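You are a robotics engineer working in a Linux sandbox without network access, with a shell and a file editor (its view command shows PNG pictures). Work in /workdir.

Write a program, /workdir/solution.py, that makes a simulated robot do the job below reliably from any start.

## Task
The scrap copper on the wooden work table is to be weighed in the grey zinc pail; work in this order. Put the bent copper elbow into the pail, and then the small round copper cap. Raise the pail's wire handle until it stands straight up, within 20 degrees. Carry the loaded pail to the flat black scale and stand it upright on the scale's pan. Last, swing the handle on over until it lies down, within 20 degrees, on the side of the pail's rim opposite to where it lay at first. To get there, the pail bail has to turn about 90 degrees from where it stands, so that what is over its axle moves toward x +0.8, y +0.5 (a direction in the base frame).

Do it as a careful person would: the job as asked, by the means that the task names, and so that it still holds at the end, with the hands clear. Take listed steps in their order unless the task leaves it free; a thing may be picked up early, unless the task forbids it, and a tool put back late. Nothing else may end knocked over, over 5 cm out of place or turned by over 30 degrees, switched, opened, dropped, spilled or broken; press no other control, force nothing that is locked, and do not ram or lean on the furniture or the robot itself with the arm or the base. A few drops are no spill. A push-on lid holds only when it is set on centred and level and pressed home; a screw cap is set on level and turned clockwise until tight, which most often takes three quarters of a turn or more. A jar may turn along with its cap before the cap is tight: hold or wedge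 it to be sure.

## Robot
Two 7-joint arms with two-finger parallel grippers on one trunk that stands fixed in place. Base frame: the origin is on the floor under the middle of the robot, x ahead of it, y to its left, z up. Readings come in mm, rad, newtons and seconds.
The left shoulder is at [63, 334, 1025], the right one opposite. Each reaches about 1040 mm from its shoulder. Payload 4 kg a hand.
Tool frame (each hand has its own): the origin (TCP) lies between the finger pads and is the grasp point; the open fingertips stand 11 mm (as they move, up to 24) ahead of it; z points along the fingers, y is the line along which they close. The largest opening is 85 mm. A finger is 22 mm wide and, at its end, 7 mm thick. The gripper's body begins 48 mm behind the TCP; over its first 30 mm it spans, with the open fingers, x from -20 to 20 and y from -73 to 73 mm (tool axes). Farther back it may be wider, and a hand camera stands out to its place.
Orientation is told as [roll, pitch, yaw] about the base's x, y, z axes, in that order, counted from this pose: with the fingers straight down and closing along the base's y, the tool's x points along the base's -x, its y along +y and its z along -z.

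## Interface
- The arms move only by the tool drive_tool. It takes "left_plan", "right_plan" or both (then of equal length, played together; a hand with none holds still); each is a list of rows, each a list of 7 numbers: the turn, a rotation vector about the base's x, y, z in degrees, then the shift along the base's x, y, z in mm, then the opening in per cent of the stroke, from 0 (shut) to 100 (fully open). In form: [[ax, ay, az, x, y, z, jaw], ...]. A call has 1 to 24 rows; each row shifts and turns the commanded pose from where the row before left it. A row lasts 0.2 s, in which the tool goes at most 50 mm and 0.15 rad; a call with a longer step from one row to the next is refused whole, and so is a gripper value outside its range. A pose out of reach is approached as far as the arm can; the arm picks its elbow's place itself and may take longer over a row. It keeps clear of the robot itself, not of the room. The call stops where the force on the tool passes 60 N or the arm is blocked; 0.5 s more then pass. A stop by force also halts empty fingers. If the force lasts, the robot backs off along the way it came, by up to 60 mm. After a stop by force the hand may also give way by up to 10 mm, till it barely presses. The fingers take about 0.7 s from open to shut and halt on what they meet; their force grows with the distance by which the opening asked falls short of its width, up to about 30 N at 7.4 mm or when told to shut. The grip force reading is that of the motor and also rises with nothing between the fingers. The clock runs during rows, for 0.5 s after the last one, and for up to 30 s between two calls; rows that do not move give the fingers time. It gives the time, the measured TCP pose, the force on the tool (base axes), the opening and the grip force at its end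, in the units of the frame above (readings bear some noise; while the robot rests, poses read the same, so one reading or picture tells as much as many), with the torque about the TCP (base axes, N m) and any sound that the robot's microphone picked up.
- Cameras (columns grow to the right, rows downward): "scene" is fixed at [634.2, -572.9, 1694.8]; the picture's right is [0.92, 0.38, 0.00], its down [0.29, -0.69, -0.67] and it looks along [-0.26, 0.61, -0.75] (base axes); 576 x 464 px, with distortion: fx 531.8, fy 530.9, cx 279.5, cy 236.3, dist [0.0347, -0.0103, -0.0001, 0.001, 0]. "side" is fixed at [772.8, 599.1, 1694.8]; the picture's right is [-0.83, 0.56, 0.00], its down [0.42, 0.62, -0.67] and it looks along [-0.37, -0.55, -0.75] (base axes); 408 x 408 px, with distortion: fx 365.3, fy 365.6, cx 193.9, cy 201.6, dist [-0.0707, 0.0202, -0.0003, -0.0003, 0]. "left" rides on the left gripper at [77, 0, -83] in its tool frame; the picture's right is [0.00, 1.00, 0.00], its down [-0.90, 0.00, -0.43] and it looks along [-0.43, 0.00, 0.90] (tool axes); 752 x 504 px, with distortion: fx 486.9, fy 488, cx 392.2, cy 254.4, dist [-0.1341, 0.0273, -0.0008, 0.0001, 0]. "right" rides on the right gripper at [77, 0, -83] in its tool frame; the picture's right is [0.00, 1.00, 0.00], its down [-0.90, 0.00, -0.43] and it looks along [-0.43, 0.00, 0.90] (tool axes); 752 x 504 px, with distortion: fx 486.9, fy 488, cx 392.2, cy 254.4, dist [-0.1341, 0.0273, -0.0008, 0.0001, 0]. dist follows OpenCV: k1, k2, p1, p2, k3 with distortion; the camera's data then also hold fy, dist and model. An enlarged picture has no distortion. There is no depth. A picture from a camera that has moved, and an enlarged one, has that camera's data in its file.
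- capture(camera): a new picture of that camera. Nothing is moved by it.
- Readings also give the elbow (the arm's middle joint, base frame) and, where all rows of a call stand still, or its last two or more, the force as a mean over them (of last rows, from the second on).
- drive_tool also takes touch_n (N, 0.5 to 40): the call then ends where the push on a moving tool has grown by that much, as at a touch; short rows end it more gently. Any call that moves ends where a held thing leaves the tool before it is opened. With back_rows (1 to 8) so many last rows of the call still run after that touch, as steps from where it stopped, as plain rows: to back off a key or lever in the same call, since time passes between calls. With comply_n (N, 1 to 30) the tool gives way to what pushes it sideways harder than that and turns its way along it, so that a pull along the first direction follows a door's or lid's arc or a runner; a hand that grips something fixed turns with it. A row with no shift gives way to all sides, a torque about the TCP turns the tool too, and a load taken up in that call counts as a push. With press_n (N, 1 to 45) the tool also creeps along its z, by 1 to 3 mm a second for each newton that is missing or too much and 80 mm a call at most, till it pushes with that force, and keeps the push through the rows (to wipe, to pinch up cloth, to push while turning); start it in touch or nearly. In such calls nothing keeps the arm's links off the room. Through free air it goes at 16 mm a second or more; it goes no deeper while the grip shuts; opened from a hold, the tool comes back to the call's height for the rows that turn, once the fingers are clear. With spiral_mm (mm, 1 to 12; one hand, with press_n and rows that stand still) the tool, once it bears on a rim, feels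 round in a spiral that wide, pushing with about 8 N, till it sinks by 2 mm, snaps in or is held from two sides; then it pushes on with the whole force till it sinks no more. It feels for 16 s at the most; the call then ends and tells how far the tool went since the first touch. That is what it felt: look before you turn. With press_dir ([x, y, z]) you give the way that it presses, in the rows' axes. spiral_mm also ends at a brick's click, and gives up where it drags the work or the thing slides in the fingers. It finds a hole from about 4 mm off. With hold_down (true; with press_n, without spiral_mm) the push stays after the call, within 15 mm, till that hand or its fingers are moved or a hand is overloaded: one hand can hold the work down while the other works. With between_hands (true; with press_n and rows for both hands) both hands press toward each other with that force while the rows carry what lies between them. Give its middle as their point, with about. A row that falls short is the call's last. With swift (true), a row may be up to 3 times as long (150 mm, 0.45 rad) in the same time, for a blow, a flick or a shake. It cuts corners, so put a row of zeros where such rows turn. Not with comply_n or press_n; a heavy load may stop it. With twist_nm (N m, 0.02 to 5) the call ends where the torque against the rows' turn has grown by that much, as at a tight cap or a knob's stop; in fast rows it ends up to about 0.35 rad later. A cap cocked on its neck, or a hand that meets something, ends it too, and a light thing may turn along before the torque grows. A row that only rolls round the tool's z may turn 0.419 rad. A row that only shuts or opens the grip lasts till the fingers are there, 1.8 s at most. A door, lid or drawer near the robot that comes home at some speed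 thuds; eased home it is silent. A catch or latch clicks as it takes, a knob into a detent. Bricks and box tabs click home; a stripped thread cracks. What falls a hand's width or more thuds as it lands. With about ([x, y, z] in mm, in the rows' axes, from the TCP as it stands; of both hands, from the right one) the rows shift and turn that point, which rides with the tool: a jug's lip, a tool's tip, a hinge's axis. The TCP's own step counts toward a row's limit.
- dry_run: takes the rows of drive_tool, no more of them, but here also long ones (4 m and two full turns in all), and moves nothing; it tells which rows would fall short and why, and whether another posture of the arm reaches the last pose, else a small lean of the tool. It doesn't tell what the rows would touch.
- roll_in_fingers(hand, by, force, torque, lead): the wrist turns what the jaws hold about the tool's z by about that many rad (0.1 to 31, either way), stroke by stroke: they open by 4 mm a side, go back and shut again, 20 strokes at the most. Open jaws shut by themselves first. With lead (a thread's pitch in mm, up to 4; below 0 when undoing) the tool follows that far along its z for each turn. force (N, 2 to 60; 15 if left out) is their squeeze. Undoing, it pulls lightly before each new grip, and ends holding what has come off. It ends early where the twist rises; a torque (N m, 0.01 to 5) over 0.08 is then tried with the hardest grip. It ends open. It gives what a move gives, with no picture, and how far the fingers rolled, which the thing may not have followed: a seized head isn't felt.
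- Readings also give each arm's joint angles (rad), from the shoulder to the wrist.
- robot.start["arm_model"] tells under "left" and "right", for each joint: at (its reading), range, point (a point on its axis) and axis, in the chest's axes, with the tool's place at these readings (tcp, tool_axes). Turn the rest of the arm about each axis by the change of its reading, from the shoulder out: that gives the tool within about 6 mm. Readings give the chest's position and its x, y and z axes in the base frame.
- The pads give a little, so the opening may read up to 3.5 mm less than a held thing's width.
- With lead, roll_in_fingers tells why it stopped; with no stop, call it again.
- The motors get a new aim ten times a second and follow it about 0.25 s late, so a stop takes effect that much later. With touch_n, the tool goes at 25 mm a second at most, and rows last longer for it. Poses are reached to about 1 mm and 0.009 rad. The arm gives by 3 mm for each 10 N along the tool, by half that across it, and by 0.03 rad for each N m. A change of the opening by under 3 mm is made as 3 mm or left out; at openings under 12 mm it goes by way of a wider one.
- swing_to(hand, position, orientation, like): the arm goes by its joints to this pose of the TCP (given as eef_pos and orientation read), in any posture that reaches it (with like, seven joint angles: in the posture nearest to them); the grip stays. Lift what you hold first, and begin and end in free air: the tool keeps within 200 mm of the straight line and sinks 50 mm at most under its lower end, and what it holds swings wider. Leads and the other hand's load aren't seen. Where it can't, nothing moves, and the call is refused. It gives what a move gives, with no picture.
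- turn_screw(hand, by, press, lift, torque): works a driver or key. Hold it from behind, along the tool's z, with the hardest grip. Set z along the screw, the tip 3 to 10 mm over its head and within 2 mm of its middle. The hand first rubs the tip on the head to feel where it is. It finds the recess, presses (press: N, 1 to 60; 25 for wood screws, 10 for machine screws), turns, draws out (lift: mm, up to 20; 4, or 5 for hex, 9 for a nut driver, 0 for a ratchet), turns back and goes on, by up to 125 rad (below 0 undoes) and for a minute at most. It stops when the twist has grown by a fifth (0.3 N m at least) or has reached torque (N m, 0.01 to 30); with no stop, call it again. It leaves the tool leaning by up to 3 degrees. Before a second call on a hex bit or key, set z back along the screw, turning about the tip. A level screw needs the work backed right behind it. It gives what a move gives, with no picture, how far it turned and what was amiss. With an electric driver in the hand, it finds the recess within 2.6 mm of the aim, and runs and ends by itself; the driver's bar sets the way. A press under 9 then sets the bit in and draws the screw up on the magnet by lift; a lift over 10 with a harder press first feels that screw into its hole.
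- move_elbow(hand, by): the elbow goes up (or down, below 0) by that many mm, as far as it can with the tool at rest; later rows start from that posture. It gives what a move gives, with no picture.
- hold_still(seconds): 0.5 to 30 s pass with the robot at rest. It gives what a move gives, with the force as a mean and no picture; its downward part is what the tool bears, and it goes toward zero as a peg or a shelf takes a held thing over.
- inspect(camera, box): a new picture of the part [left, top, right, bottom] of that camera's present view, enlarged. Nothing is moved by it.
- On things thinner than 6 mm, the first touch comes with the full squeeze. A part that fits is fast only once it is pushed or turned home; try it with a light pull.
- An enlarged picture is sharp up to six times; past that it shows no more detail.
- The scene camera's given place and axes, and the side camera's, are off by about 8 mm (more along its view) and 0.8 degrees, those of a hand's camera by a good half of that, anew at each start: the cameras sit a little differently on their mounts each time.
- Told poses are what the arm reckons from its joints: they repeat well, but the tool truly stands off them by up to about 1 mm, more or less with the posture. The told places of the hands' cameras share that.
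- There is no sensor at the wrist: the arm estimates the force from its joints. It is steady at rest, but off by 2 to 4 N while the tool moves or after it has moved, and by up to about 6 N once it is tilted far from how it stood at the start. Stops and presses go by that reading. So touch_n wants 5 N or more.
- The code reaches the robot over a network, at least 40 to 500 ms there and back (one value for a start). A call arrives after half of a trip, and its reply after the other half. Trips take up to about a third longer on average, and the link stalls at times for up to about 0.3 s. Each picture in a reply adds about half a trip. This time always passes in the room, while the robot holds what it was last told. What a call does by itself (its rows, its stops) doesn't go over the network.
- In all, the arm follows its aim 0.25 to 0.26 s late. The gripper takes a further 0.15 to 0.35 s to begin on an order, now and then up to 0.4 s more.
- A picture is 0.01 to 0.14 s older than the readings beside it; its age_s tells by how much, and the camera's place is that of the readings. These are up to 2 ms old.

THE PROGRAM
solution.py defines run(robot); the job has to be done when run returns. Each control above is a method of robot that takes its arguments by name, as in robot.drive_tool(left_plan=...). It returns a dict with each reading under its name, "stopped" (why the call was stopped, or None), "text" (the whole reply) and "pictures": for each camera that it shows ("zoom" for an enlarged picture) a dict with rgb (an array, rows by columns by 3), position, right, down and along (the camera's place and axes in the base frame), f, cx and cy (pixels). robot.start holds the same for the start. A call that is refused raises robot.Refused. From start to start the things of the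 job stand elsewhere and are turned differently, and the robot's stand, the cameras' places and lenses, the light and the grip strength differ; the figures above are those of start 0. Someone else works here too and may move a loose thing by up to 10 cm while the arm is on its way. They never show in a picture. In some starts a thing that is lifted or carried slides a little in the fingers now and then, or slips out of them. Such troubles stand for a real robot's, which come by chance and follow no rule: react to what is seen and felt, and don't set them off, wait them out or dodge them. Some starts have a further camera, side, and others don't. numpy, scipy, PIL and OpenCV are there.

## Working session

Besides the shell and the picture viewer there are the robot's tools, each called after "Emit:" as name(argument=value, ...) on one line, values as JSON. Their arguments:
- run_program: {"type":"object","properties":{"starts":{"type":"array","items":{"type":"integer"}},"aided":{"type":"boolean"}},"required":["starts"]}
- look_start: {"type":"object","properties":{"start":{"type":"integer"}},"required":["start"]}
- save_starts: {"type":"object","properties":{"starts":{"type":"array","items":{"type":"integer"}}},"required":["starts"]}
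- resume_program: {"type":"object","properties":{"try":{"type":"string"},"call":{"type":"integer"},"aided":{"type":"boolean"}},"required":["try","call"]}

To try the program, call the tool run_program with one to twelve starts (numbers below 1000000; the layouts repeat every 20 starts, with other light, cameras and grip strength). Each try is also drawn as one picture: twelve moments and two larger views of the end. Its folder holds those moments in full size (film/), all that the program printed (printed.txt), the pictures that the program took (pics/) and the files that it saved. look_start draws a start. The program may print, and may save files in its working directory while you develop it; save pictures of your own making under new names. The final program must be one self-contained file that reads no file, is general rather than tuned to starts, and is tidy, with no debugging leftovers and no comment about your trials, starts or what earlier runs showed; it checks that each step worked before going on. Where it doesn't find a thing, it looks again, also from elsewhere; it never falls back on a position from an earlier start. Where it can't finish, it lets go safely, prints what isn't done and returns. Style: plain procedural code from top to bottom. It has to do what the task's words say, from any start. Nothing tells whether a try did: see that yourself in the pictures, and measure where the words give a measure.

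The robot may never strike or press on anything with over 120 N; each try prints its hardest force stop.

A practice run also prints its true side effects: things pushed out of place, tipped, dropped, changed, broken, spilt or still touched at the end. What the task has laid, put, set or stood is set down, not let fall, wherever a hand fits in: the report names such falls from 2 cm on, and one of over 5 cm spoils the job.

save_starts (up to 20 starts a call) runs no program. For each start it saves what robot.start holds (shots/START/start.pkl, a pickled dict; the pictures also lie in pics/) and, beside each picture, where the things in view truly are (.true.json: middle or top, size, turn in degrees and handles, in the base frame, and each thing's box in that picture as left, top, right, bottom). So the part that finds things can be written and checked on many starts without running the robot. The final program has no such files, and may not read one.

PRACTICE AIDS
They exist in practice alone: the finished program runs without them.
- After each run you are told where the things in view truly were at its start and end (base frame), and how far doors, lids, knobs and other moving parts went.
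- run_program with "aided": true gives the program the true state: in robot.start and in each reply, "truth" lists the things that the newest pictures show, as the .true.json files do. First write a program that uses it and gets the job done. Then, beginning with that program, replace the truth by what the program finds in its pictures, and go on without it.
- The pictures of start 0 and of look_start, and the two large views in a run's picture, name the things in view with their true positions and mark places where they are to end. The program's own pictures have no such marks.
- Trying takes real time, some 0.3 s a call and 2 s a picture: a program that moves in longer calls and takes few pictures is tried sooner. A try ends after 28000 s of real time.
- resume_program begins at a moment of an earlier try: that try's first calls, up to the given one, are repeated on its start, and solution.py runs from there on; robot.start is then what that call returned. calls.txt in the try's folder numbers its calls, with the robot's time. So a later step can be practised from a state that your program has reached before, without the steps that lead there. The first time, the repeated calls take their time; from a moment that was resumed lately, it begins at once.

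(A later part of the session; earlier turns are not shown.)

```bash
cd /workdir; cat > summ.py <<'E'
import pickle, json, glob, numpy as np, sys
for i in map(int, sys.argv[1:]):
    s=pickle.load(open(f'shots/{i}/start.pkl','rb'))
    T={}
    vis={}
    for f in sorted(glob.glob(f'shots/{i}/pics/*.true.json')):
        for t in json.load(open(f))['things']:
            T[t['name']]=t
            vis.setdefault(t['name'],[]).append(f.split('_')[-1].split('.')[0])
    print('==',i, 'L',s['left_eef_pos'],s['left_orientation'],'R',s['right_eef_pos'],s['right_orientation'],'chest',s['chest position'], list(s['pictures']), s['pictures']['scene']['position'])
    for n in sorted(T):
        t=T[n]
        if 'tare' in n: continue
        print('   ',n,{k:v for k,v in t.items() if k not in('name','box','moves','shut_open','tilt')},vis[n])
E
python3 summ.py $(seq 0 19)
```

```text
== 0 L [361.7, 101.7, 1194.6] [0.0, 0.0, -0.002] R [341.3, -159.0, 1226.0] [0.0, 0.0, 0.0] chest [-0.0, 0.0, 1024.9] ['scene', 'right', 'left', 'side'] [ 634.2 -572.9 1694.8]
    copper elbow {'centre': [466.0, 270.0, 869.0], 'size': [34.0, 34.0, 19.0], 'yaw': 144.0, 'foot_top_z': [859.0, 879.0]} ['left', 'right', 'scene', 'side']
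    kitchen scale {'centre': [620.0, 20.0, 869.0], 'size': [170.0, 220.0, 18.0], 'yaw': -90.0, 'foot_top_z': [860.0, 878.0]} ['left', 'right', 'scene', 'side']
    kitchen scale pan {'top': [638.0, 20.0, 878.0], 'size': [146.0, 140.0], 'yaw': -90.0} ['left', 'right', 'scene', 'side']
    pail bail {'centre': [528.0, -243.0, 986.0], 'handles': [[497.0, -262.0, 986.0]], 'axis': [-0.54, 0.84, 0.0], 'pivot': [579.0, -210.0, 986.0], 'now': -0.0} ['left', 'right', 'scene', 'side']
    pipe cap {'centre': [548.0, 402.0, 867.0], 'size': [22.0, 22.0, 15.0], 'yaw': 22.0, 'foot_top_z': [860.0, 875.0]} ['left', 'right', 'scene', 'side']
    thread tape {'centre': [510.0, 330.0, 867.0], 'size': [41.0, 41.0, 14.0], 'yaw': 6.0, 'foot_top_z': [860.0, 874.0]} ['left', 'right', 'scene', 'side']
    zinc pail {'centre': [579.0, -210.0, 930.0], 'size': [180.0, 175.0, 140.0], 'yaw': 122.0, 'foot_top_z': [860.0, 1000.0]} ['left', 'right', 'scene', 'side']
== 1 L [372.6, 51.8, 1194.4] [0.0, 0.0, 0.0] R [318.0, -200.0, 1194.3] [0.0, 0.0, 0.003] chest [-0.1, 0.0, 1024.7] ['scene', 'right', 'left', 'side'] [ 740.4  669.  2012. ]
    copper elbow {'centre': [551.0, 271.0, 869.0], 'size': [34.0, 34.0, 19.0], 'yaw': -124.0, 'foot_top_z': [859.0, 879.0]} ['left', 'right', 'scene', 'side']
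    kitchen scale {'centre': [620.0, 20.0, 869.0], 'size': [170.0, 220.0, 18.0], 'yaw': -90.0, 'foot_top_z': [860.0, 878.0]} ['left', 'right', 'scene', 'side']
    kitchen scale pan {'top': [638.0, 20.0, 878.0], 'size': [146.0, 140.0], 'yaw': -90.0} ['left', 'right', 'scene', 'side']
    pail bail {'centre': [551.0, -205.0, 986.0], 'handles': [[543.0, -169.0, 986.0]], 'axis': [0.97, 0.22, 0.0], 'pivot': [565.0, -264.0, 986.0], 'now': -0.0} ['left', 'right', 'scene', 'side']
    pipe cap {'centre': [564.0, 152.0, 867.0], 'size': [22.0, 22.0, 15.0], 'yaw': -44.0, 'foot_top_z': [860.0, 875.0]} ['left', 'right', 'scene', 'side']
    zinc pail {'centre': [565.0, -264.0, 930.0], 'size': [180.0, 175.0, 140.0], 'yaw': 13.0, 'foot_top_z': [860.0, 1000.0]} ['left', 'right', 'scene', 'side']
== 2 L [355.7, 122.7, 1194.2] [0.0, 0.0, -0.002] R [318.3, -199.9, 1215.3] [-0.002, 0.0, 0.0] chest [-0.1, 0.0, 1024.8] ['scene', 'right', 'left', 'side'] [ 641.5  529.5 1655.2]
    copper elbow {'centre': [465.0, 161.0, 869.0], 'size': [34.0, 34.0, 19.0], 'yaw': 161.0, 'foot_top_z': [859.0, 879.0]} ['left', 'right', 'scene', 'side']
    kitchen scale {'centre': [620.0, 20.0, 869.0], 'size': [170.0, 220.0, 18.0], 'yaw': -90.0, 'foot_top_z': [860.0, 878.0]} ['left', 'right', 'scene', 'side']
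    kitchen scale pan {'top': [638.0, 20.0, 878.0], 'size': [146.0, 140.0], 'yaw': -90.0} ['left', 'right', 'scene', 'side']
    pail bail {'centre': [572.0, -143.0, 986.0], 'handles': [[567.0, -107.0, 986.0]], 'axis': [0.99, 0.12, 0.0], 'pivot': [579.0, -203.0, 986.0], 'now': -0.0} ['left', 'right', 'scene', 'side']
    pipe cap {'centre': [452.0, 230.0, 867.0], 'size': [22.0, 22.0, 15.0], 'yaw': 65.0, 'foot_top_z': [860.0, 875.0]} ['left', 'right', 'scene', 'side']
    spin button {'centre': [631.0, 380.0, 948.0], 'handles': [[627.0, 380.0, 948.0]], 'axis': [1.0, 0.0, 0.0], 'now': -0.0} ['left', 'right', 'scene', 'side']
    thread tape {'centre': [510.0, 330.0, 867.0], 'size': [41.0, 41.0, 14.0], 'yaw': 6.0, 'foot_top_z': [860.0, 874.0]} ['left', 'right', 'scene', 'side']
    zinc pail {'centre': [579.0, -203.0, 930.0], 'size': [180.0, 175.0, 140.0], 'yaw': 7.0, 'foot_top_z': [860.0, 1000.0]} ['left', 'right', 'scene', 'side']
== 3 L [354.7, 123.5, 1230.9] [-0.002, -0.002, -0.001] R [324.8, -189.9, 1193.9] [0.0, 0.0, 0.0] chest [-0.1, -0.1, 1024.7] ['scene', 'right', 'left', 'side'] [ 367.5  513.4 1724.2]
    copper elbow {'centre': [477.0, 265.0, 869.0], 'size': [34.0, 34.0, 19.0], 'yaw': -159.0, 'foot_top_z': [859.0, 879.0]} ['left', 'right', 'scene', 'side']
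    kitchen scale {'centre': [620.0, 70.0, 869.0], 'size': [170.0, 220.0, 18.0], 'yaw': -90.0, 'foot_top_z': [860.0, 878.0]} ['left', 'right', 'scene', 'side']
    kitchen scale pan {'top': [638.0, 70.0, 878.0], 'size': [146.0, 140.0], 'yaw': -90.0} ['left', 'right', 'scene', 'side']
    pail bail {'centre': [758.0, -130.0, 986.0], 'handles': [[794.0, -124.0, 986.0]], 'axis': [0.17, -0.99, 0.0], 'pivot': [698.0, -140.0, 986.0], 'now': -0.0} ['left', 'right', 'scene', 'side']
    pipe cap {'centre': [458.0, 131.0, 867.0], 'size': [22.0, 22.0, 15.0], 'yaw': 58.0, 'foot_top_z': [860.0, 875.0]} ['left', 'right', 'scene', 'side']
    zinc pail {'centre': [698.0, -140.0, 930.0], 'size': [180.0, 175.0, 140.0], 'yaw': -80.0, 'foot_top_z': [860.0, 1000.0]} ['left', 'right', 'scene', 'side']
== 4 L [356.6, 120.3, 1227.1] [0.0, 0.0, 0.0] R [325.3, -189.1, 1194.1] [0.0, 0.001, 0.0] chest [-0.2, 0.0, 1024.9] ['scene', 'right', 'left', 'side'] [ 760.6 -667.5 1576.4]
    copper elbow {'centre': [463.0, 395.0, 869.0], 'size': [34.0, 34.0, 19.0], 'yaw': -3.0, 'foot_top_z': [859.0, 879.0]} ['left', 'right', 'scene', 'side']
    kitchen scale pan {'top': [638.0, 20.0, 878.0], 'size': [146.0, 140.0], 'yaw': -90.0} ['left', 'right', 'scene', 'side']
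    pail bail {'centre': [632.0, -231.0, 986.0], 'handles': [[601.0, -249.0, 986.0]], 'axis': [-0.5, 0.87, 0.0], 'pivot': [685.0, -200.0, 986.0], 'now': -0.0} ['left', 'right', 'scene', 'side']
    pipe cap {'centre': [461.0, 281.0, 867.0], 'size': [22.0, 22.0, 15.0], 'yaw': -67.0, 'foot_top_z': [860.0, 875.0]} ['left', 'right', 'scene', 'side']
    thread tape {'centre': [510.0, 330.0, 867.0], 'size': [41.0, 41.0, 14.0], 'yaw': 6.0, 'foot_top_z': [860.0, 874.0]} ['left', 'right', 'scene', 'side']
    zinc pail {'centre': [685.0, -200.0, 930.0], 'size': [180.0, 175.0, 140.0], 'yaw': 120.0, 'foot_top_z': [860.0, 1000.0]} ['left', 'right', 'scene', 'side']
== 5 L [373.8, 36.1, 1254.3] [-0.004, -0.003, -0.001] R [286.6, -243.7, 1258.5] [0.003, -0.002, 0.0] chest [0.1, -0.0, 1024.9] ['scene', 'right', 'left', 'side'] [ 834.9 -566.6 1594.4]
    copper elbow {'centre': [473.0, -80.0, 869.0], 'size': [34.0, 34.0, 19.0], 'yaw': -62.0, 'foot_top_z': [859.0, 879.0]} ['left', 'right', 'scene', 'side']
    kitchen scale pan {'top': [638.0, -30.0, 878.0], 'size': [146.0, 140.0], 'yaw': -90.0} ['left', 'right', 'scene', 'side']
    pail bail {'centre': [697.0, -248.0, 986.0], 'handles': [[733.0, -251.0, 986.0]], 'axis': [-0.08, -1.0, 0.0], 'pivot': [636.0, -243.0, 986.0], 'now': -0.0} ['left', 'right', 'scene', 'side']
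    pipe cap {'centre': [566.0, 325.0, 867.0], 'size': [22.0, 22.0, 15.0], 'yaw': -106.0, 'foot_top_z': [860.0, 875.0]} ['left', 'right', 'scene', 'side']
    zinc pail {'centre': [636.0, -243.0, 930.0], 'size': [180.0, 175.0, 140.0], 'yaw': -95.0, 'foot_top_z': [860.0, 1000.0]} ['left', 'right', 'scene', 'side']
== 6 L [371.4, 59.0, 1194.5] [0.0, 0.0, -0.002] R [324.5, -190.2, 1194.7] [0.0, -0.001, 0.0] chest [-0.1, -0.1, 1024.8] ['scene', 'right', 'left', 'side'] [ 872.1 -559.  1671.7]
    copper elbow {'centre': [472.0, 399.0, 869.0], 'size': [34.0, 34.0, 19.0], 'yaw': -61.0, 'foot_top_z': [859.0, 879.0]} ['left', 'right', 'scene', 'side']
    kitchen scale {'centre': [620.0, 20.0, 869.0], 'size': [170.0, 220.0, 18.0], 'yaw': -90.0, 'foot_top_z': [860.0, 878.0]} ['left', 'right', 'scene', 'side']
    kitchen scale pan {'top': [638.0, 20.0, 878.0], 'size': [146.0, 140.0], 'yaw': -90.0} ['left', 'right', 'scene', 'side']
    pail bail {'centre': [688.0, -237.0, 986.0], 'handles': [[722.0, -225.0, 986.0]], 'axis': [0.33, -0.94, 0.0], 'pivot': [631.0, -257.0, 986.0], 'now': -0.0} ['left', 'right', 'scene', 'side']
    pipe cap {'centre': [598.0, 162.0, 867.0], 'size': [22.0, 22.0, 15.0], 'yaw': -92.0, 'foot_top_z': [860.0, 875.0]} ['left', 'right', 'scene', 'side']
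    thread tape {'centre': [510.0, 330.0, 867.0], 'size': [41.0, 41.0, 14.0], 'yaw': 6.0, 'foot_top_z': [860.0, 874.0]} ['left', 'right', 'scene', 'side']
    zinc pail {'centre': [631.0, -257.0, 930.0], 'size': [180.0, 175.0, 140.0], 'yaw': -71.0, 'foot_top_z': [860.0, 1000.0]} ['left', 'right', 'scene', 'side']
== 7 L [366.1, 85.2, 1194.4] [0.0, 0.0, -0.002] R [327.2, -185.0, 1194.1] [0.0, 0.0, 0.0] chest [-0.1, -0.0, 1024.9] ['scene', 'right', 'left', 'side'] [ 513.3  648.1 1689.1]
    copper elbow {'centre': [585.0, 194.0, 869.0], 'size': [34.0, 34.0, 19.0], 'yaw': 49.0, 'foot_top_z': [859.0, 879.0]} ['left', 'right', 'scene', 'side']
    kitchen scale {'centre': [620.0, 20.0, 869.0], 'size': [170.0, 220.0, 18.0], 'yaw': -90.0, 'foot_top_z': [860.0, 878.0]} ['left', 'right', 'scene', 'side']
    kitchen scale pan {'top': [638.0, 20.0, 878.0], 'size': [146.0, 140.0], 'yaw': -90.0} ['left', 'right', 'scene', 'side']
    pail bail {'centre': [625.0, -219.0, 986.0], 'handles': [[590.0, -209.0, 986.0]], 'axis': [0.3, 0.96, 0.0], 'pivot': [683.0, -237.0, 986.0], 'now': -0.0} ['left', 'right', 'scene', 'side']
    pipe cap {'centre': [595.0, 375.0, 867.0], 'size': [22.0, 22.0, 15.0], 'yaw': -78.0, 'foot_top_z': [860.0, 875.0]} ['left', 'right', 'scene', 'side']
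    thread tape {'centre': [510.0, 330.0, 867.0], 'size': [41.0, 41.0, 14.0], 'yaw': 6.0, 'foot_top_z': [860.0, 874.0]} ['left', 'right', 'scene', 'side']
    zinc pail {'centre': [683.0, -237.0, 930.0], 'size': [180.0, 175.0, 140.0], 'yaw': 73.0, 'foot_top_z': [860.0, 1000.0]} ['left', 'right', 'scene', 'side']
== 8 L [466.6, 576.0, 1194.6] [0.0, 0.0, 0.0] R [377.7, -262.0, 1194.2] [0.0, -0.002, 0.0] chest [0.2, -0.1, 1024.8] ['scene', 'right', 'left', 'side'] [ 440.1  -91.1 1982.6]
    copper elbow {'centre': [646.0, 250.0, 869.0], 'size': [34.0, 34.0, 19.0], 'yaw': -163.0, 'foot_top_z': [859.0, 879.0]} ['left', 'right', 'scene', 'side']
    kitchen scale pan {'top': [688.0, -30.0, 878.0], 'size': [146.0, 140.0], 'yaw': -90.0} ['left', 'right', 'scene', 'side']
    pail bail {'centre': [584.0, -309.0, 986.0], 'handles': [[583.0, -345.0, 986.0]], 'axis': [-1.0, 0.03, 0.0], 'pivot': [586.0, -248.0, 986.0], 'now': -0.0} ['left', 'right', 'scene', 'side']
    pipe cap {'centre': [642.0, 166.0, 867.0], 'size': [22.0, 22.0, 15.0], 'yaw': 88.0, 'foot_top_z': [860.0, 875.0]} ['left', 'right', 'scene', 'side']
    spin button {'centre': [681.0, 330.0, 948.0], 'handles': [[677.0, 330.0, 948.0]], 'axis': [1.0, 0.0, 0.0], 'now': -0.0} ['left', 'right', 'scene', 'side']
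    spin dryer lid {'centre': [830.0, 370.0, 1207.0], 'handles': [[686.0, 370.0, 1207.0]], 'axis': [0.0, 1.0, 0.0], 'pivot': [966.0, 370.0, 1203.0], 'now': -0.0} ['left', 'right', 'scene', 'side']
    zinc pail {'centre': [586.0, -248.0, 930.0], 'size': [180.0, 175.0, 140.0], 'yaw': 178.0, 'foot_top_z': [860.0, 1000.0]} ['left', 'right', 'scene', 'side']
== 9 L [365.5, 89.4, 1216.3] [0.0, 0.0, 0.0] R [330.1, -180.6, 1194.2] [0.0, 0.0, -0.002] chest [-0.1, 0.2, 1024.8] ['scene', 'right', 'left', 'side'] [ 383.   661.7 1678.2]
    copper elbow {'centre': [572.0, 360.0, 869.0], 'size': [34.0, 34.0, 19.0], 'yaw': 114.0, 'foot_top_z': [859.0, 879.0]} ['left', 'right', 'scene', 'side']
    kitchen scale {'centre': [620.0, 20.0, 869.0], 'size': [170.0, 220.0, 18.0], 'yaw': -90.0, 'foot_top_z': [860.0, 878.0]} ['left', 'right', 'scene', 'side']
    kitchen scale pan {'top': [638.0, 20.0, 878.0], 'size': [146.0, 140.0], 'yaw': -90.0} ['left', 'right', 'scene', 'side']
    pail bail {'centre': [620.0, -215.0, 986.0], 'handles': [[656.0, -223.0, 986.0]], 'axis': [-0.22, -0.98, 0.0], 'pivot': [561.0, -202.0, 986.0], 'now': -0.0} ['left', 'right', 'scene', 'side']
    pipe cap {'centre': [537.0, 159.0, 867.0], 'size': [22.0, 22.0, 15.0], 'yaw': 135.0, 'foot_top_z': [860.0, 875.0]} ['left', 'right', 'scene', 'side']
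    thread tape {'centre': [510.0, 330.0, 867.0], 'size': [41.0, 41.0, 14.0], 'yaw': 6.0, 'foot_top_z': [860.0, 874.0]} ['left', 'right', 'scene', 'side']
    zinc pail {'centre': [561.0, -202.0, 930.0], 'size': [180.0, 175.0, 140.0], 'yaw': -102.0, 'foot_top_z': [860.0, 1000.0]} ['left', 'right', 'scene', 'side']
== 10 L [360.3, 108.3, 1194.5] [0.0, 0.0, 0.0] R [383.5, -253.5, 1194.7] [0.002, -0.001, -0.002] chest [0.0, -0.1, 1024.8] ['scene', 'right', 'left', 'side'] [ 701.3 -610.2 1562.4]
    copper elbow {'centre': [478.0, 53.0, 869.0], 'size': [34.0, 34.0, 19.0], 'yaw': -2.0, 'foot_top_z': [859.0, 879.0]} ['left', 'right', 'scene', 'side']
    filter flush valve {'centre': [826.0, -204.0, 1210.0], 'handles': [[824.0, -188.0, 1210.0]], 'axis': [-1.0, 0.0, 0.0], 'pivot': [860.0, -230.0, 1210.0], 'now': 0.0} ['left', 'right', 'scene', 'side']
    kitchen scale {'centre': [620.0, 20.0, 869.0], 'size': [170.0, 220.0, 18.0], 'yaw': -90.0, 'foot_top_z': [860.0, 878.0]} ['left', 'right', 'scene', 'side']
    kitchen scale pan {'top': [638.0, 20.0, 878.0], 'size': [146.0, 140.0], 'yaw': -90.0} ['left', 'right', 'scene', 'side']
    pail bail {'centre': [691.0, -112.0, 986.0], 'handles': [[693.0, -76.0, 986.0]], 'axis': [1.0, -0.05, 0.0], 'pivot': [688.0, -173.0, 986.0], 'now': -0.0} ['left', 'right', 'scene', 'side']
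    pipe cap {'centre': [600.0, 272.0, 867.0], 'size': [22.0, 22.0, 15.0], 'yaw': -160.0, 'foot_top_z': [860.0, 875.0]} ['left', 'right', 'scene', 'side']
    thread tape {'centre': [510.0, 330.0, 867.0], 'size': [41.0, 41.0, 14.0], 'yaw': 6.0, 'foot_top_z': [860.0, 874.0]} ['left', 'right', 'scene', 'side']
    zinc pail {'centre': [688.0, -173.0, 930.0], 'size': [180.0, 175.0, 140.0], 'yaw': -3.0, 'foot_top_z': [860.0, 1000.0]} ['left', 'right', 'scene', 'side']
== 11 L [363.8, 95.4, 1194.5] [0.0, 0.0, 0.0] R [334.1, -171.7, 1194.3] [0.0, 0.002, 0.0] chest [0.1, -0.0, 1024.7] ['scene', 'right', 'left', 'side'] [ 603.7  537.7 1720.2]
    copper elbow {'centre': [634.0, 309.0, 869.0], 'size': [34.0, 34.0, 19.0], 'yaw': -47.0, 'foot_top_z': [859.0, 879.0]} ['left', 'right', 'scene', 'side']
    kitchen scale {'centre': [670.0, 70.0, 869.0], 'size': [170.0, 220.0, 18.0], 'yaw': -90.0, 'foot_top_z': [860.0, 878.0]} ['left', 'right', 'scene', 'side']
    kitchen scale pan {'top': [688.0, 70.0, 878.0], 'size': [146.0, 140.0], 'yaw': -90.0} ['left', 'right', 'scene', 'side']
    pail bail {'centre': [797.0, -118.0, 986.0], 'handles': [[824.0, -94.0, 986.0]], 'axis': [0.66, -0.75, 0.0], 'pivot': [751.0, -158.0, 986.0], 'now': -0.0} ['left', 'right', 'scene', 'side']
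    pipe cap {'centre': [599.0, 198.0, 867.0], 'size': [22.0, 22.0, 15.0], 'yaw': -152.0, 'foot_top_z': [860.0, 875.0]} ['left', 'right', 'scene', 'side']
    zinc pail {'centre': [751.0, -158.0, 930.0], 'size': [180.0, 175.0, 140.0], 'yaw': -49.0, 'foot_top_z': [860.0, 1000.0]} ['left', 'right', 'scene', 'side']
== 12 L [362.3, 101.9, 1194.1] [0.0, 0.0, -0.002] R [376.4, -266.1, 1194.5] [-0.002, -0.002, -0.004] chest [-0.2, -0.1, 1024.9] ['scene', 'right', 'left', 'side'] [ 547.7  572.4 1652. ]
    copper elbow {'centre': [513.0, 259.0, 869.0], 'size': [34.0, 34.0, 19.0], 'yaw': 118.0, 'foot_top_z': [859.0, 879.0]} ['left', 'right', 'scene', 'side']
    kitchen scale {'centre': [620.0, 20.0, 869.0], 'size': [170.0, 220.0, 18.0], 'yaw': -90.0, 'foot_top_z': [860.0, 878.0]} ['left', 'right', 'scene', 'side']
    kitchen scale pan {'top': [638.0, 20.0, 878.0], 'size': [146.0, 140.0], 'yaw': -90.0} ['left', 'right', 'scene', 'side']
    pail bail {'centre': [633.0, -163.0, 986.0], 'handles': [[646.0, -130.0, 986.0]], 'axis': [0.93, -0.36, 0.0], 'pivot': [611.0, -220.0, 986.0], 'now': -0.0} ['left', 'right', 'scene', 'side']
    pipe cap {'centre': [564.0, 244.0, 867.0], 'size': [22.0, 22.0, 15.0], 'yaw': 119.0, 'foot_top_z': [860.0, 875.0]} ['left', 'right', 'scene', 'side']
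    thread tape {'centre': [510.0, 330.0, 867.0], 'size': [41.0, 41.0, 14.0], 'yaw': 6.0, 'foot_top_z': [860.0, 874.0]} ['left', 'right', 'scene', 'side']
    zinc pail {'centre': [611.0, -220.0, 930.0], 'size': [180.0, 175.0, 140.0], 'yaw': -21.0, 'foot_top_z': [860.0, 1000.0]} ['left', 'right', 'scene', 'side']
== 13 L [355.1, 125.1, 1194.3] [0.0, 0.0, 0.0] R [321.7, -195.1, 1221.3] [0.0, 0.002, -0.002] chest [-0.0, -0.1, 1024.7] ['scene', 'right', 'left', 'side'] [ 537.4 -556.2 1664.8]
    copper elbow {'centre': [578.0, 233.0, 869.0], 'size': [34.0, 34.0, 19.0], 'yaw': -16.0, 'foot_top_z': [859.0, 879.0]} ['left', 'right', 'scene', 'side']
    kitchen scale {'centre': [620.0, 20.0, 869.0], 'size': [170.0, 220.0, 18.0], 'yaw': -90.0, 'foot_top_z': [860.0, 878.0]} ['left', 'right', 'scene', 'side']
    kitchen scale pan {'top': [638.0, 20.0, 878.0], 'size': [146.0, 140.0], 'yaw': -90.0} ['left', 'right', 'scene', 'side']
    pail bail {'centre': [539.0, -185.0, 986.0], 'handles': [[503.0, -183.0, 986.0]], 'axis': [0.04, 1.0, 0.0], 'pivot': [600.0, -187.0, 986.0], 'now': -0.0} ['left', 'right', 'scene', 'side']
    pipe cap {'centre': [554.0, 138.0, 867.0], 'size': [22.0, 22.0, 15.0], 'yaw': 174.0, 'foot_top_z': [860.0, 875.0]} ['left', 'right', 'scene', 'side']
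    spin button {'centre': [631.0, 380.0, 948.0], 'handles': [[627.0, 380.0, 948.0]], 'axis': [1.0, 0.0, 0.0], 'now': -0.0} ['left', 'right', 'scene', 'side']
    thread tape {'centre': [510.0, 330.0, 867.0], 'size': [41.0, 41.0, 14.0], 'yaw': 6.0, 'foot_top_z': [860.0, 874.0]} ['left', 'right', 'scene', 'side']
    zinc pail {'centre': [600.0, -187.0, 930.0], 'size': [180.0, 175.0, 140.0], 'yaw': 88.0, 'foot_top_z': [860.0, 1000.0]} ['left', 'right', 'scene', 'side']
== 14 L [370.7, 63.8, 1194.5] [0.0, 0.0, -0.002] R [368.8, -274.4, 1194.6] [0.0, 0.0, -0.002] chest [0.0, -0.3, 1024.9] ['scene', 'right', 'left', 'side'] [ 579.5 -625.4 1674.6]
    copper elbow {'centre': [526.0, 129.0, 869.0], 'size': [34.0, 34.0, 19.0], 'yaw': 68.0, 'foot_top_z': [859.0, 879.0]} ['left', 'right', 'scene', 'side']
    kitchen scale {'centre': [620.0, -30.0, 869.0], 'size': [170.0, 220.0, 18.0], 'yaw': -90.0, 'foot_top_z': [860.0, 878.0]} ['left', 'right', 'scene', 'side']
    kitchen scale pan {'top': [638.0, -30.0, 878.0], 'size': [146.0, 140.0], 'yaw': -90.0} ['left', 'right', 'scene', 'side']
    pail bail {'centre': [588.0, -268.0, 986.0], 'handles': [[624.0, -276.0, 986.0]], 'axis': [-0.22, -0.98, 0.0], 'pivot': [529.0, -255.0, 986.0], 'now': -0.0} ['left', 'right', 'scene', 'side']
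    pipe cap {'centre': [458.0, 230.0, 867.0], 'size': [22.0, 22.0, 15.0], 'yaw': -54.0, 'foot_top_z': [860.0, 875.0]} ['left', 'right', 'scene', 'side']
    spin button {'centre': [631.0, 330.0, 948.0], 'handles': [[627.0, 330.0, 948.0]], 'axis': [1.0, 0.0, 0.0], 'now': -0.0} ['left', 'right', 'scene', 'side']
    thread tape {'centre': [510.0, 280.0, 867.0], 'size': [41.0, 41.0, 14.0], 'yaw': 6.0, 'foot_top_z': [860.0, 874.0]} ['left', 'right', 'scene', 'side']
    zinc pail {'centre': [529.0, -255.0, 930.0], 'size': [180.0, 175.0, 140.0], 'yaw': -103.0, 'foot_top_z': [860.0, 1000.0]} ['left', 'right', 'scene', 'side']
== 15 L [372.1, 51.1, 1194.7] [-0.002, 0.0, -0.003] R [384.3, -253.1, 1194.7] [0.002, -0.002, -0.002] chest [-0.0, -0.2, 1024.7] ['scene', 'right', 'left', 'side'] [ 858.9 -460.3 1709.4]
    copper elbow {'centre': [528.0, 238.0, 869.0], 'size': [34.0, 34.0, 19.0], 'yaw': -119.0, 'foot_top_z': [859.0, 879.0]} ['left', 'right', 'scene', 'side']
    filter flush valve {'centre': [826.0, -204.0, 1210.0], 'handles': [[824.0, -188.0, 1210.0]], 'axis': [-1.0, 0.0, 0.0], 'pivot': [860.0, -230.0, 1210.0], 'now': 0.0} ['left', 'right', 'scene', 'side']
    kitchen scale {'centre': [620.0, 20.0, 869.0], 'size': [170.0, 220.0, 18.0], 'yaw': -90.0, 'foot_top_z': [860.0, 878.0]} ['left', 'right', 'scene', 'side']
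    kitchen scale pan {'top': [638.0, 20.0, 878.0], 'size': [146.0, 140.0], 'yaw': -90.0} ['left', 'right', 'scene', 'side']
    pail bail {'centre': [649.0, -237.0, 986.0], 'handles': [[617.0, -253.0, 986.0]], 'axis': [-0.47, 0.88, 0.0], 'pivot': [703.0, -208.0, 986.0], 'now': -0.0} ['left', 'right', 'scene', 'side']
    pipe cap {'centre': [470.0, 34.0, 867.0], 'size': [22.0, 22.0, 15.0], 'yaw': 3.0, 'foot_top_z': [860.0, 875.0]} ['left', 'right', 'scene', 'side']
    zinc pail {'centre': [703.0, -208.0, 930.0], 'size': [180.0, 175.0, 140.0], 'yaw': 118.0, 'foot_top_z': [860.0, 1000.0]} ['left', 'right', 'scene', 'side']
== 16 L [351.7, 135.7, 1230.9] [0.0, 0.0, 0.0] R [326.0, -187.9, 1194.4] [0.0, 0.0, -0.002] chest [0.2, -0.1, 1024.8] ['scene', 'right', 'left', 'side'] [ 670.8  795.2 1629.8]
    copper elbow {'centre': [600.0, 471.0, 869.0], 'size': [34.0, 34.0, 19.0], 'yaw': -96.0, 'foot_top_z': [859.0, 879.0]} ['left', 'right', 'scene', 'side']
    kitchen scale pan {'top': [638.0, 70.0, 878.0], 'size': [146.0, 140.0], 'yaw': -90.0} ['left', 'right', 'scene', 'side']
    pail bail {'centre': [648.0, -206.0, 986.0], 'handles': [[663.0, -239.0, 986.0]], 'axis': [-0.9, -0.44, 0.0], 'pivot': [621.0, -151.0, 986.0], 'now': -0.0} ['left', 'right', 'scene', 'side']
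    pipe cap {'centre': [464.0, 218.0, 867.0], 'size': [22.0, 22.0, 15.0], 'yaw': 27.0, 'foot_top_z': [860.0, 875.0]} ['left', 'right', 'scene', 'side']
    zinc pail {'centre': [621.0, -151.0, 930.0], 'size': [180.0, 175.0, 140.0], 'yaw': -154.0, 'foot_top_z': [860.0, 1000.0]} ['left', 'right', 'scene', 'side']
== 17 L [366.1, 85.3, 1194.1] [0.0, 0.002, -0.002] R [326.2, -187.7, 1194.4] [0.0, 0.0, -0.002] chest [-0.1, 0.0, 1024.8] ['scene', 'right', 'left', 'side'] [ 821.  -496.5 1742.1]
    copper elbow {'centre': [633.0, 155.0, 869.0], 'size': [34.0, 34.0, 19.0], 'yaw': 41.0, 'foot_top_z': [859.0, 879.0]} ['left', 'right', 'scene', 'side']
    kitchen scale {'centre': [670.0, 20.0, 869.0], 'size': [170.0, 220.0, 18.0], 'yaw': -90.0, 'foot_top_z': [860.0, 878.0]} ['left', 'right', 'scene', 'side']
    kitchen scale pan {'top': [688.0, 20.0, 878.0], 'size': [146.0, 140.0], 'yaw': -90.0} ['left', 'right', 'scene', 'side']
    pail bail {'centre': [534.0, -222.0, 986.0], 'handles': [[501.0, -205.0, 986.0]], 'axis': [0.45, 0.89, 0.0], 'pivot': [588.0, -249.0, 986.0], 'now': -0.0} ['left', 'right', 'scene', 'side']
    pipe cap {'centre': [593.0, 411.0, 867.0], 'size': [22.0, 22.0, 15.0], 'yaw': 68.0, 'foot_top_z': [860.0, 875.0]} ['left', 'right', 'scene', 'side']
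    zinc pail {'centre': [588.0, -249.0, 930.0], 'size': [180.0, 175.0, 140.0], 'yaw': 63.0, 'foot_top_z': [860.0, 1000.0]} ['left', 'right', 'scene', 'side']
== 18 L [356.7, 121.4, 1194.0] [0.0, 0.0, 0.001] R [320.4, -198.5, 1194.7] [0.0, -0.002, -0.002] chest [-0.0, -0.1, 1024.9] ['scene', 'right', 'left', 'side'] [ 665.6  754.8 1520. ]
    copper elbow {'centre': [537.0, 251.0, 869.0], 'size': [34.0, 34.0, 19.0], 'yaw': -45.0, 'foot_top_z': [859.0, 879.0]} ['left', 'right', 'scene', 'side']
    kitchen scale pan {'top': [688.0, 20.0, 878.0], 'size': [146.0, 140.0], 'yaw': -90.0} ['left', 'right', 'scene', 'side']
    pail bail {'centre': [604.0, -198.0, 986.0], 'handles': [[569.0, -188.0, 986.0]], 'axis': [0.29, 0.96, 0.0], 'pivot': [662.0, -215.0, 986.0], 'now': -0.0} ['left', 'right', 'scene', 'side']
    pipe cap {'centre': [647.0, 348.0, 867.0], 'size': [22.0, 22.0, 15.0], 'yaw': -31.0, 'foot_top_z': [860.0, 875.0]} ['left', 'right', 'scene', 'side']
    thread tape {'centre': [560.0, 330.0, 867.0], 'size': [41.0, 41.0, 14.0], 'yaw': 6.0, 'foot_top_z': [860.0, 874.0]} ['left', 'right', 'scene', 'side']
    zinc pail {'centre': [662.0, -215.0, 930.0], 'size': [180.0, 175.0, 140.0], 'yaw': 73.0, 'foot_top_z': [860.0, 1000.0]} ['left', 'right', 'scene', 'side']
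== 19 L [355.5, 122.1, 1194.3] [0.0, 0.0, -0.002] R [334.8, -171.2, 1194.7] [-0.002, 0.0, 0.0] chest [-0.1, -0.0, 1024.7] ['scene', 'right', 'left', 'side'] [ 852.6 -551.  1597.9]
    copper elbow {'centre': [514.0, 201.0, 869.0], 'size': [34.0, 34.0, 19.0], 'yaw': 96.0, 'foot_top_z': [859.0, 879.0]} ['left', 'right', 'scene', 'side']
    kitchen scale {'centre': [620.0, 70.0, 869.0], 'size': [170.0, 220.0, 18.0], 'yaw': -90.0, 'foot_top_z': [860.0, 878.0]} ['left', 'right', 'scene', 'side']
    kitchen scale pan {'top': [638.0, 70.0, 878.0], 'size': [146.0, 140.0], 'yaw': -90.0} ['left', 'right', 'scene', 'side']
    pail bail {'centre': [538.0, -143.0, 986.0], 'handles': [[519.0, -112.0, 986.0]], 'axis': [0.85, 0.53, 0.0], 'pivot': [570.0, -194.0, 986.0], 'now': -0.0} ['left', 'right', 'scene', 'side']
    pipe cap {'centre': [594.0, 245.0, 867.0], 'size': [22.0, 22.0, 15.0], 'yaw': 53.0, 'foot_top_z': [860.0, 875.0]} ['left', 'right', 'scene', 'side']
    thread tape {'centre': [510.0, 380.0, 867.0], 'size': [41.0, 41.0, 14.0], 'yaw': 6.0, 'foot_top_z': [860.0, 874.0]} ['left', 'right', 'scene', 'side']
    zinc pail {'centre': [570.0, -194.0, 930.0], 'size': [180.0, 175.0, 140.0], 'yaw': 32.0, 'foot_top_z': [860.0, 1000.0]} ['left', 'right', 'scene', 'side']
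```

```bash
cd /workdir; mkdir -p view; cat > mont.py <<'E'
import sys, cv2, numpy as np
def mont(files, out, cols=3, scale=1.0, labels=None):
    ims=[cv2.imread(f) if isinstance(f,str) else f for f in files]
    ims=[cv2.resize(i,None,fx=scale,fy=scale,interpolation=cv2.INTER_AREA if scale<1 else cv2.INTER_CUBIC) for i in ims]
    h=max(i.shape[0] for i in ims); w=max(i.shape[1] for i in ims)
    rows=(len(ims)+cols-1)//cols
    M=np.zeros((rows*h,cols*w,3),np.uint8)
    for k,i in enumerate(ims):
        i=i.copy()
        lab=labels[k] if labels else (files[k][-28:] if isinstance(files[k],str) else str(k))
        cv2.putText(i,lab,(4,14),cv2.FONT_HERSHEY_SIMPLEX,0.45,(0,255,255),1)
        M[(k//cols)*h:(k//cols)*h+i.shape[0],(k%cols)*w:(k%cols)*w+i.shape[1]]=i
    cv2.imwrite(out,M)
if __name__=='__main__':
    mont(sys.argv[4:],sys.argv[1],int(sys.argv[2]),float(sys.argv[3]))
E
python3 mont.py view/scene_a.png 4 0.8 $(for i in $(seq 0 11); do echo shots/$i/pics/000_scene.png; done)
python3 mont.py view/scene_b.png 4 0.8 $(for i in $(seq 12 19); do echo shots/$i/pics/000_scene.png; done)
```

```text
(no output)
```

View /workdir/view/scene_a.png

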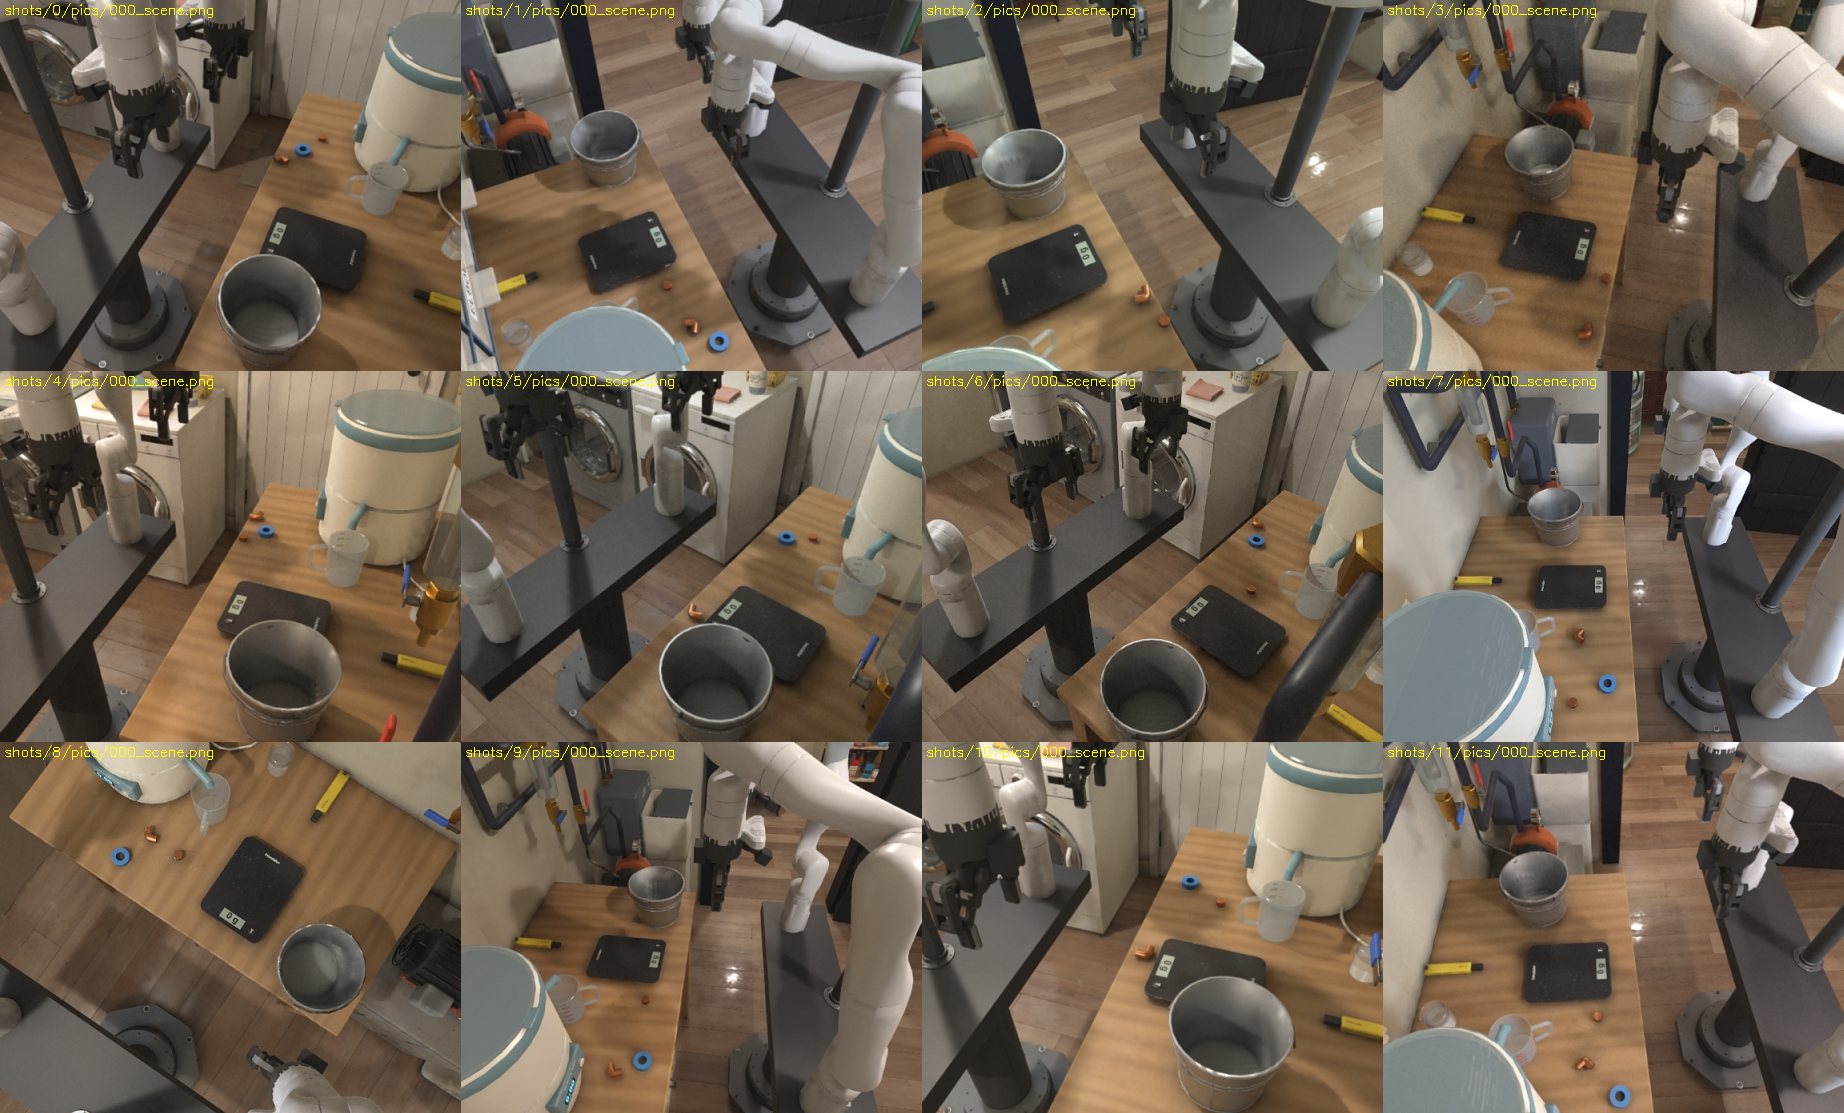

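View /workdir/view/scene_b.png

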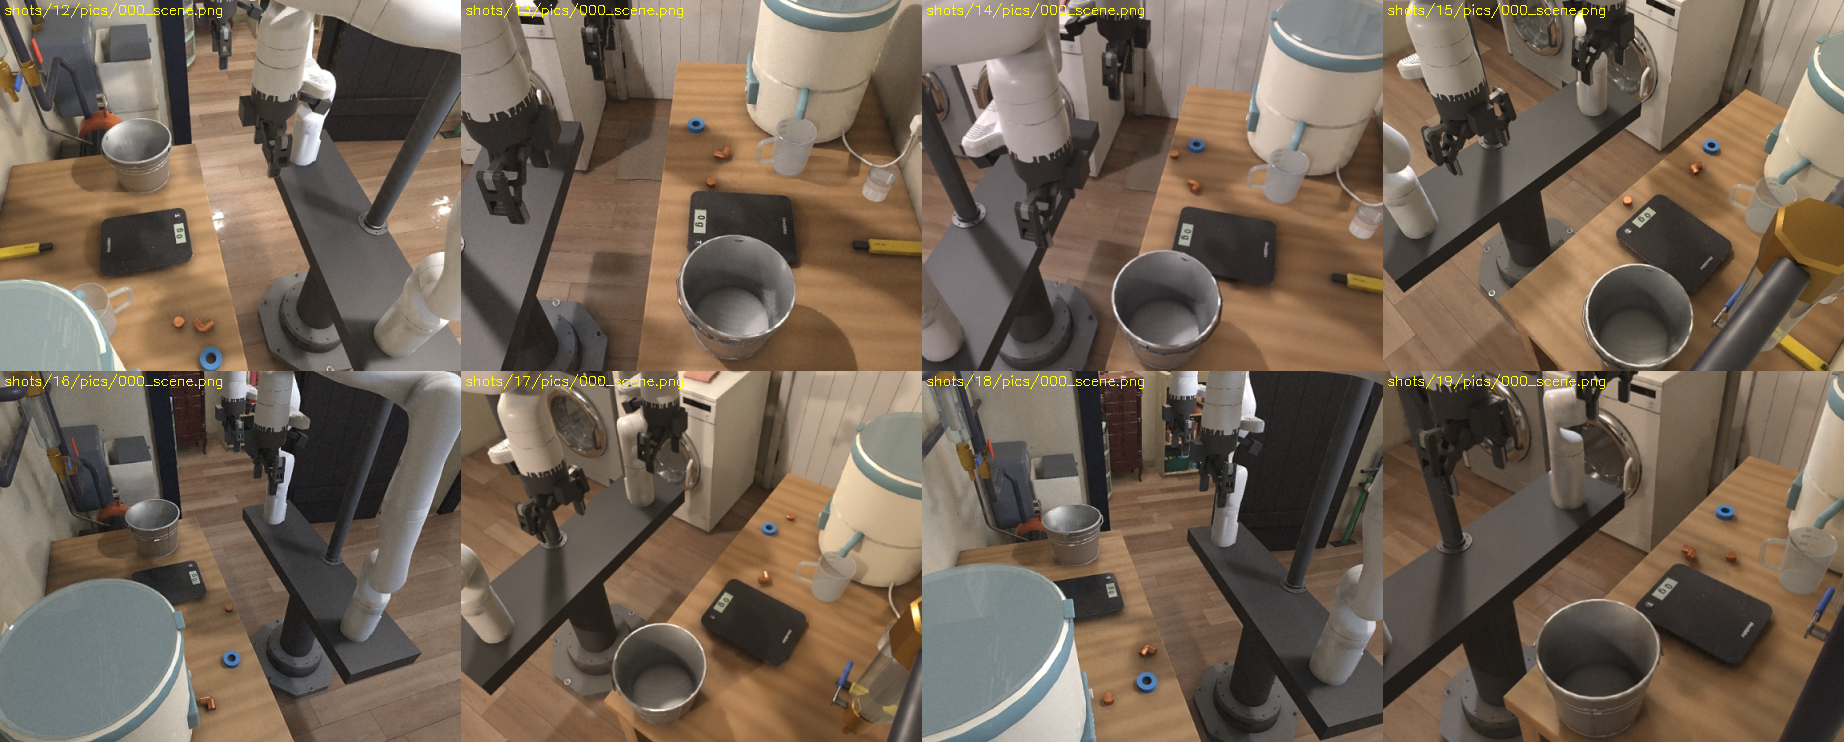

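```bash
cd /workdir; python3 mont.py view/right_a.png 3 0.85 $(for i in 0 1 2 3 4 5 8 9 11; do echo shots/$i/pics/000_right.png; done)
python3 mont.py view/left_a.png 3 0.85 $(for i in 1 2 5 8 10 12 15 16 18; do echo shots/$i/pics/000_left.png; done)
```

```text
(no output)
```

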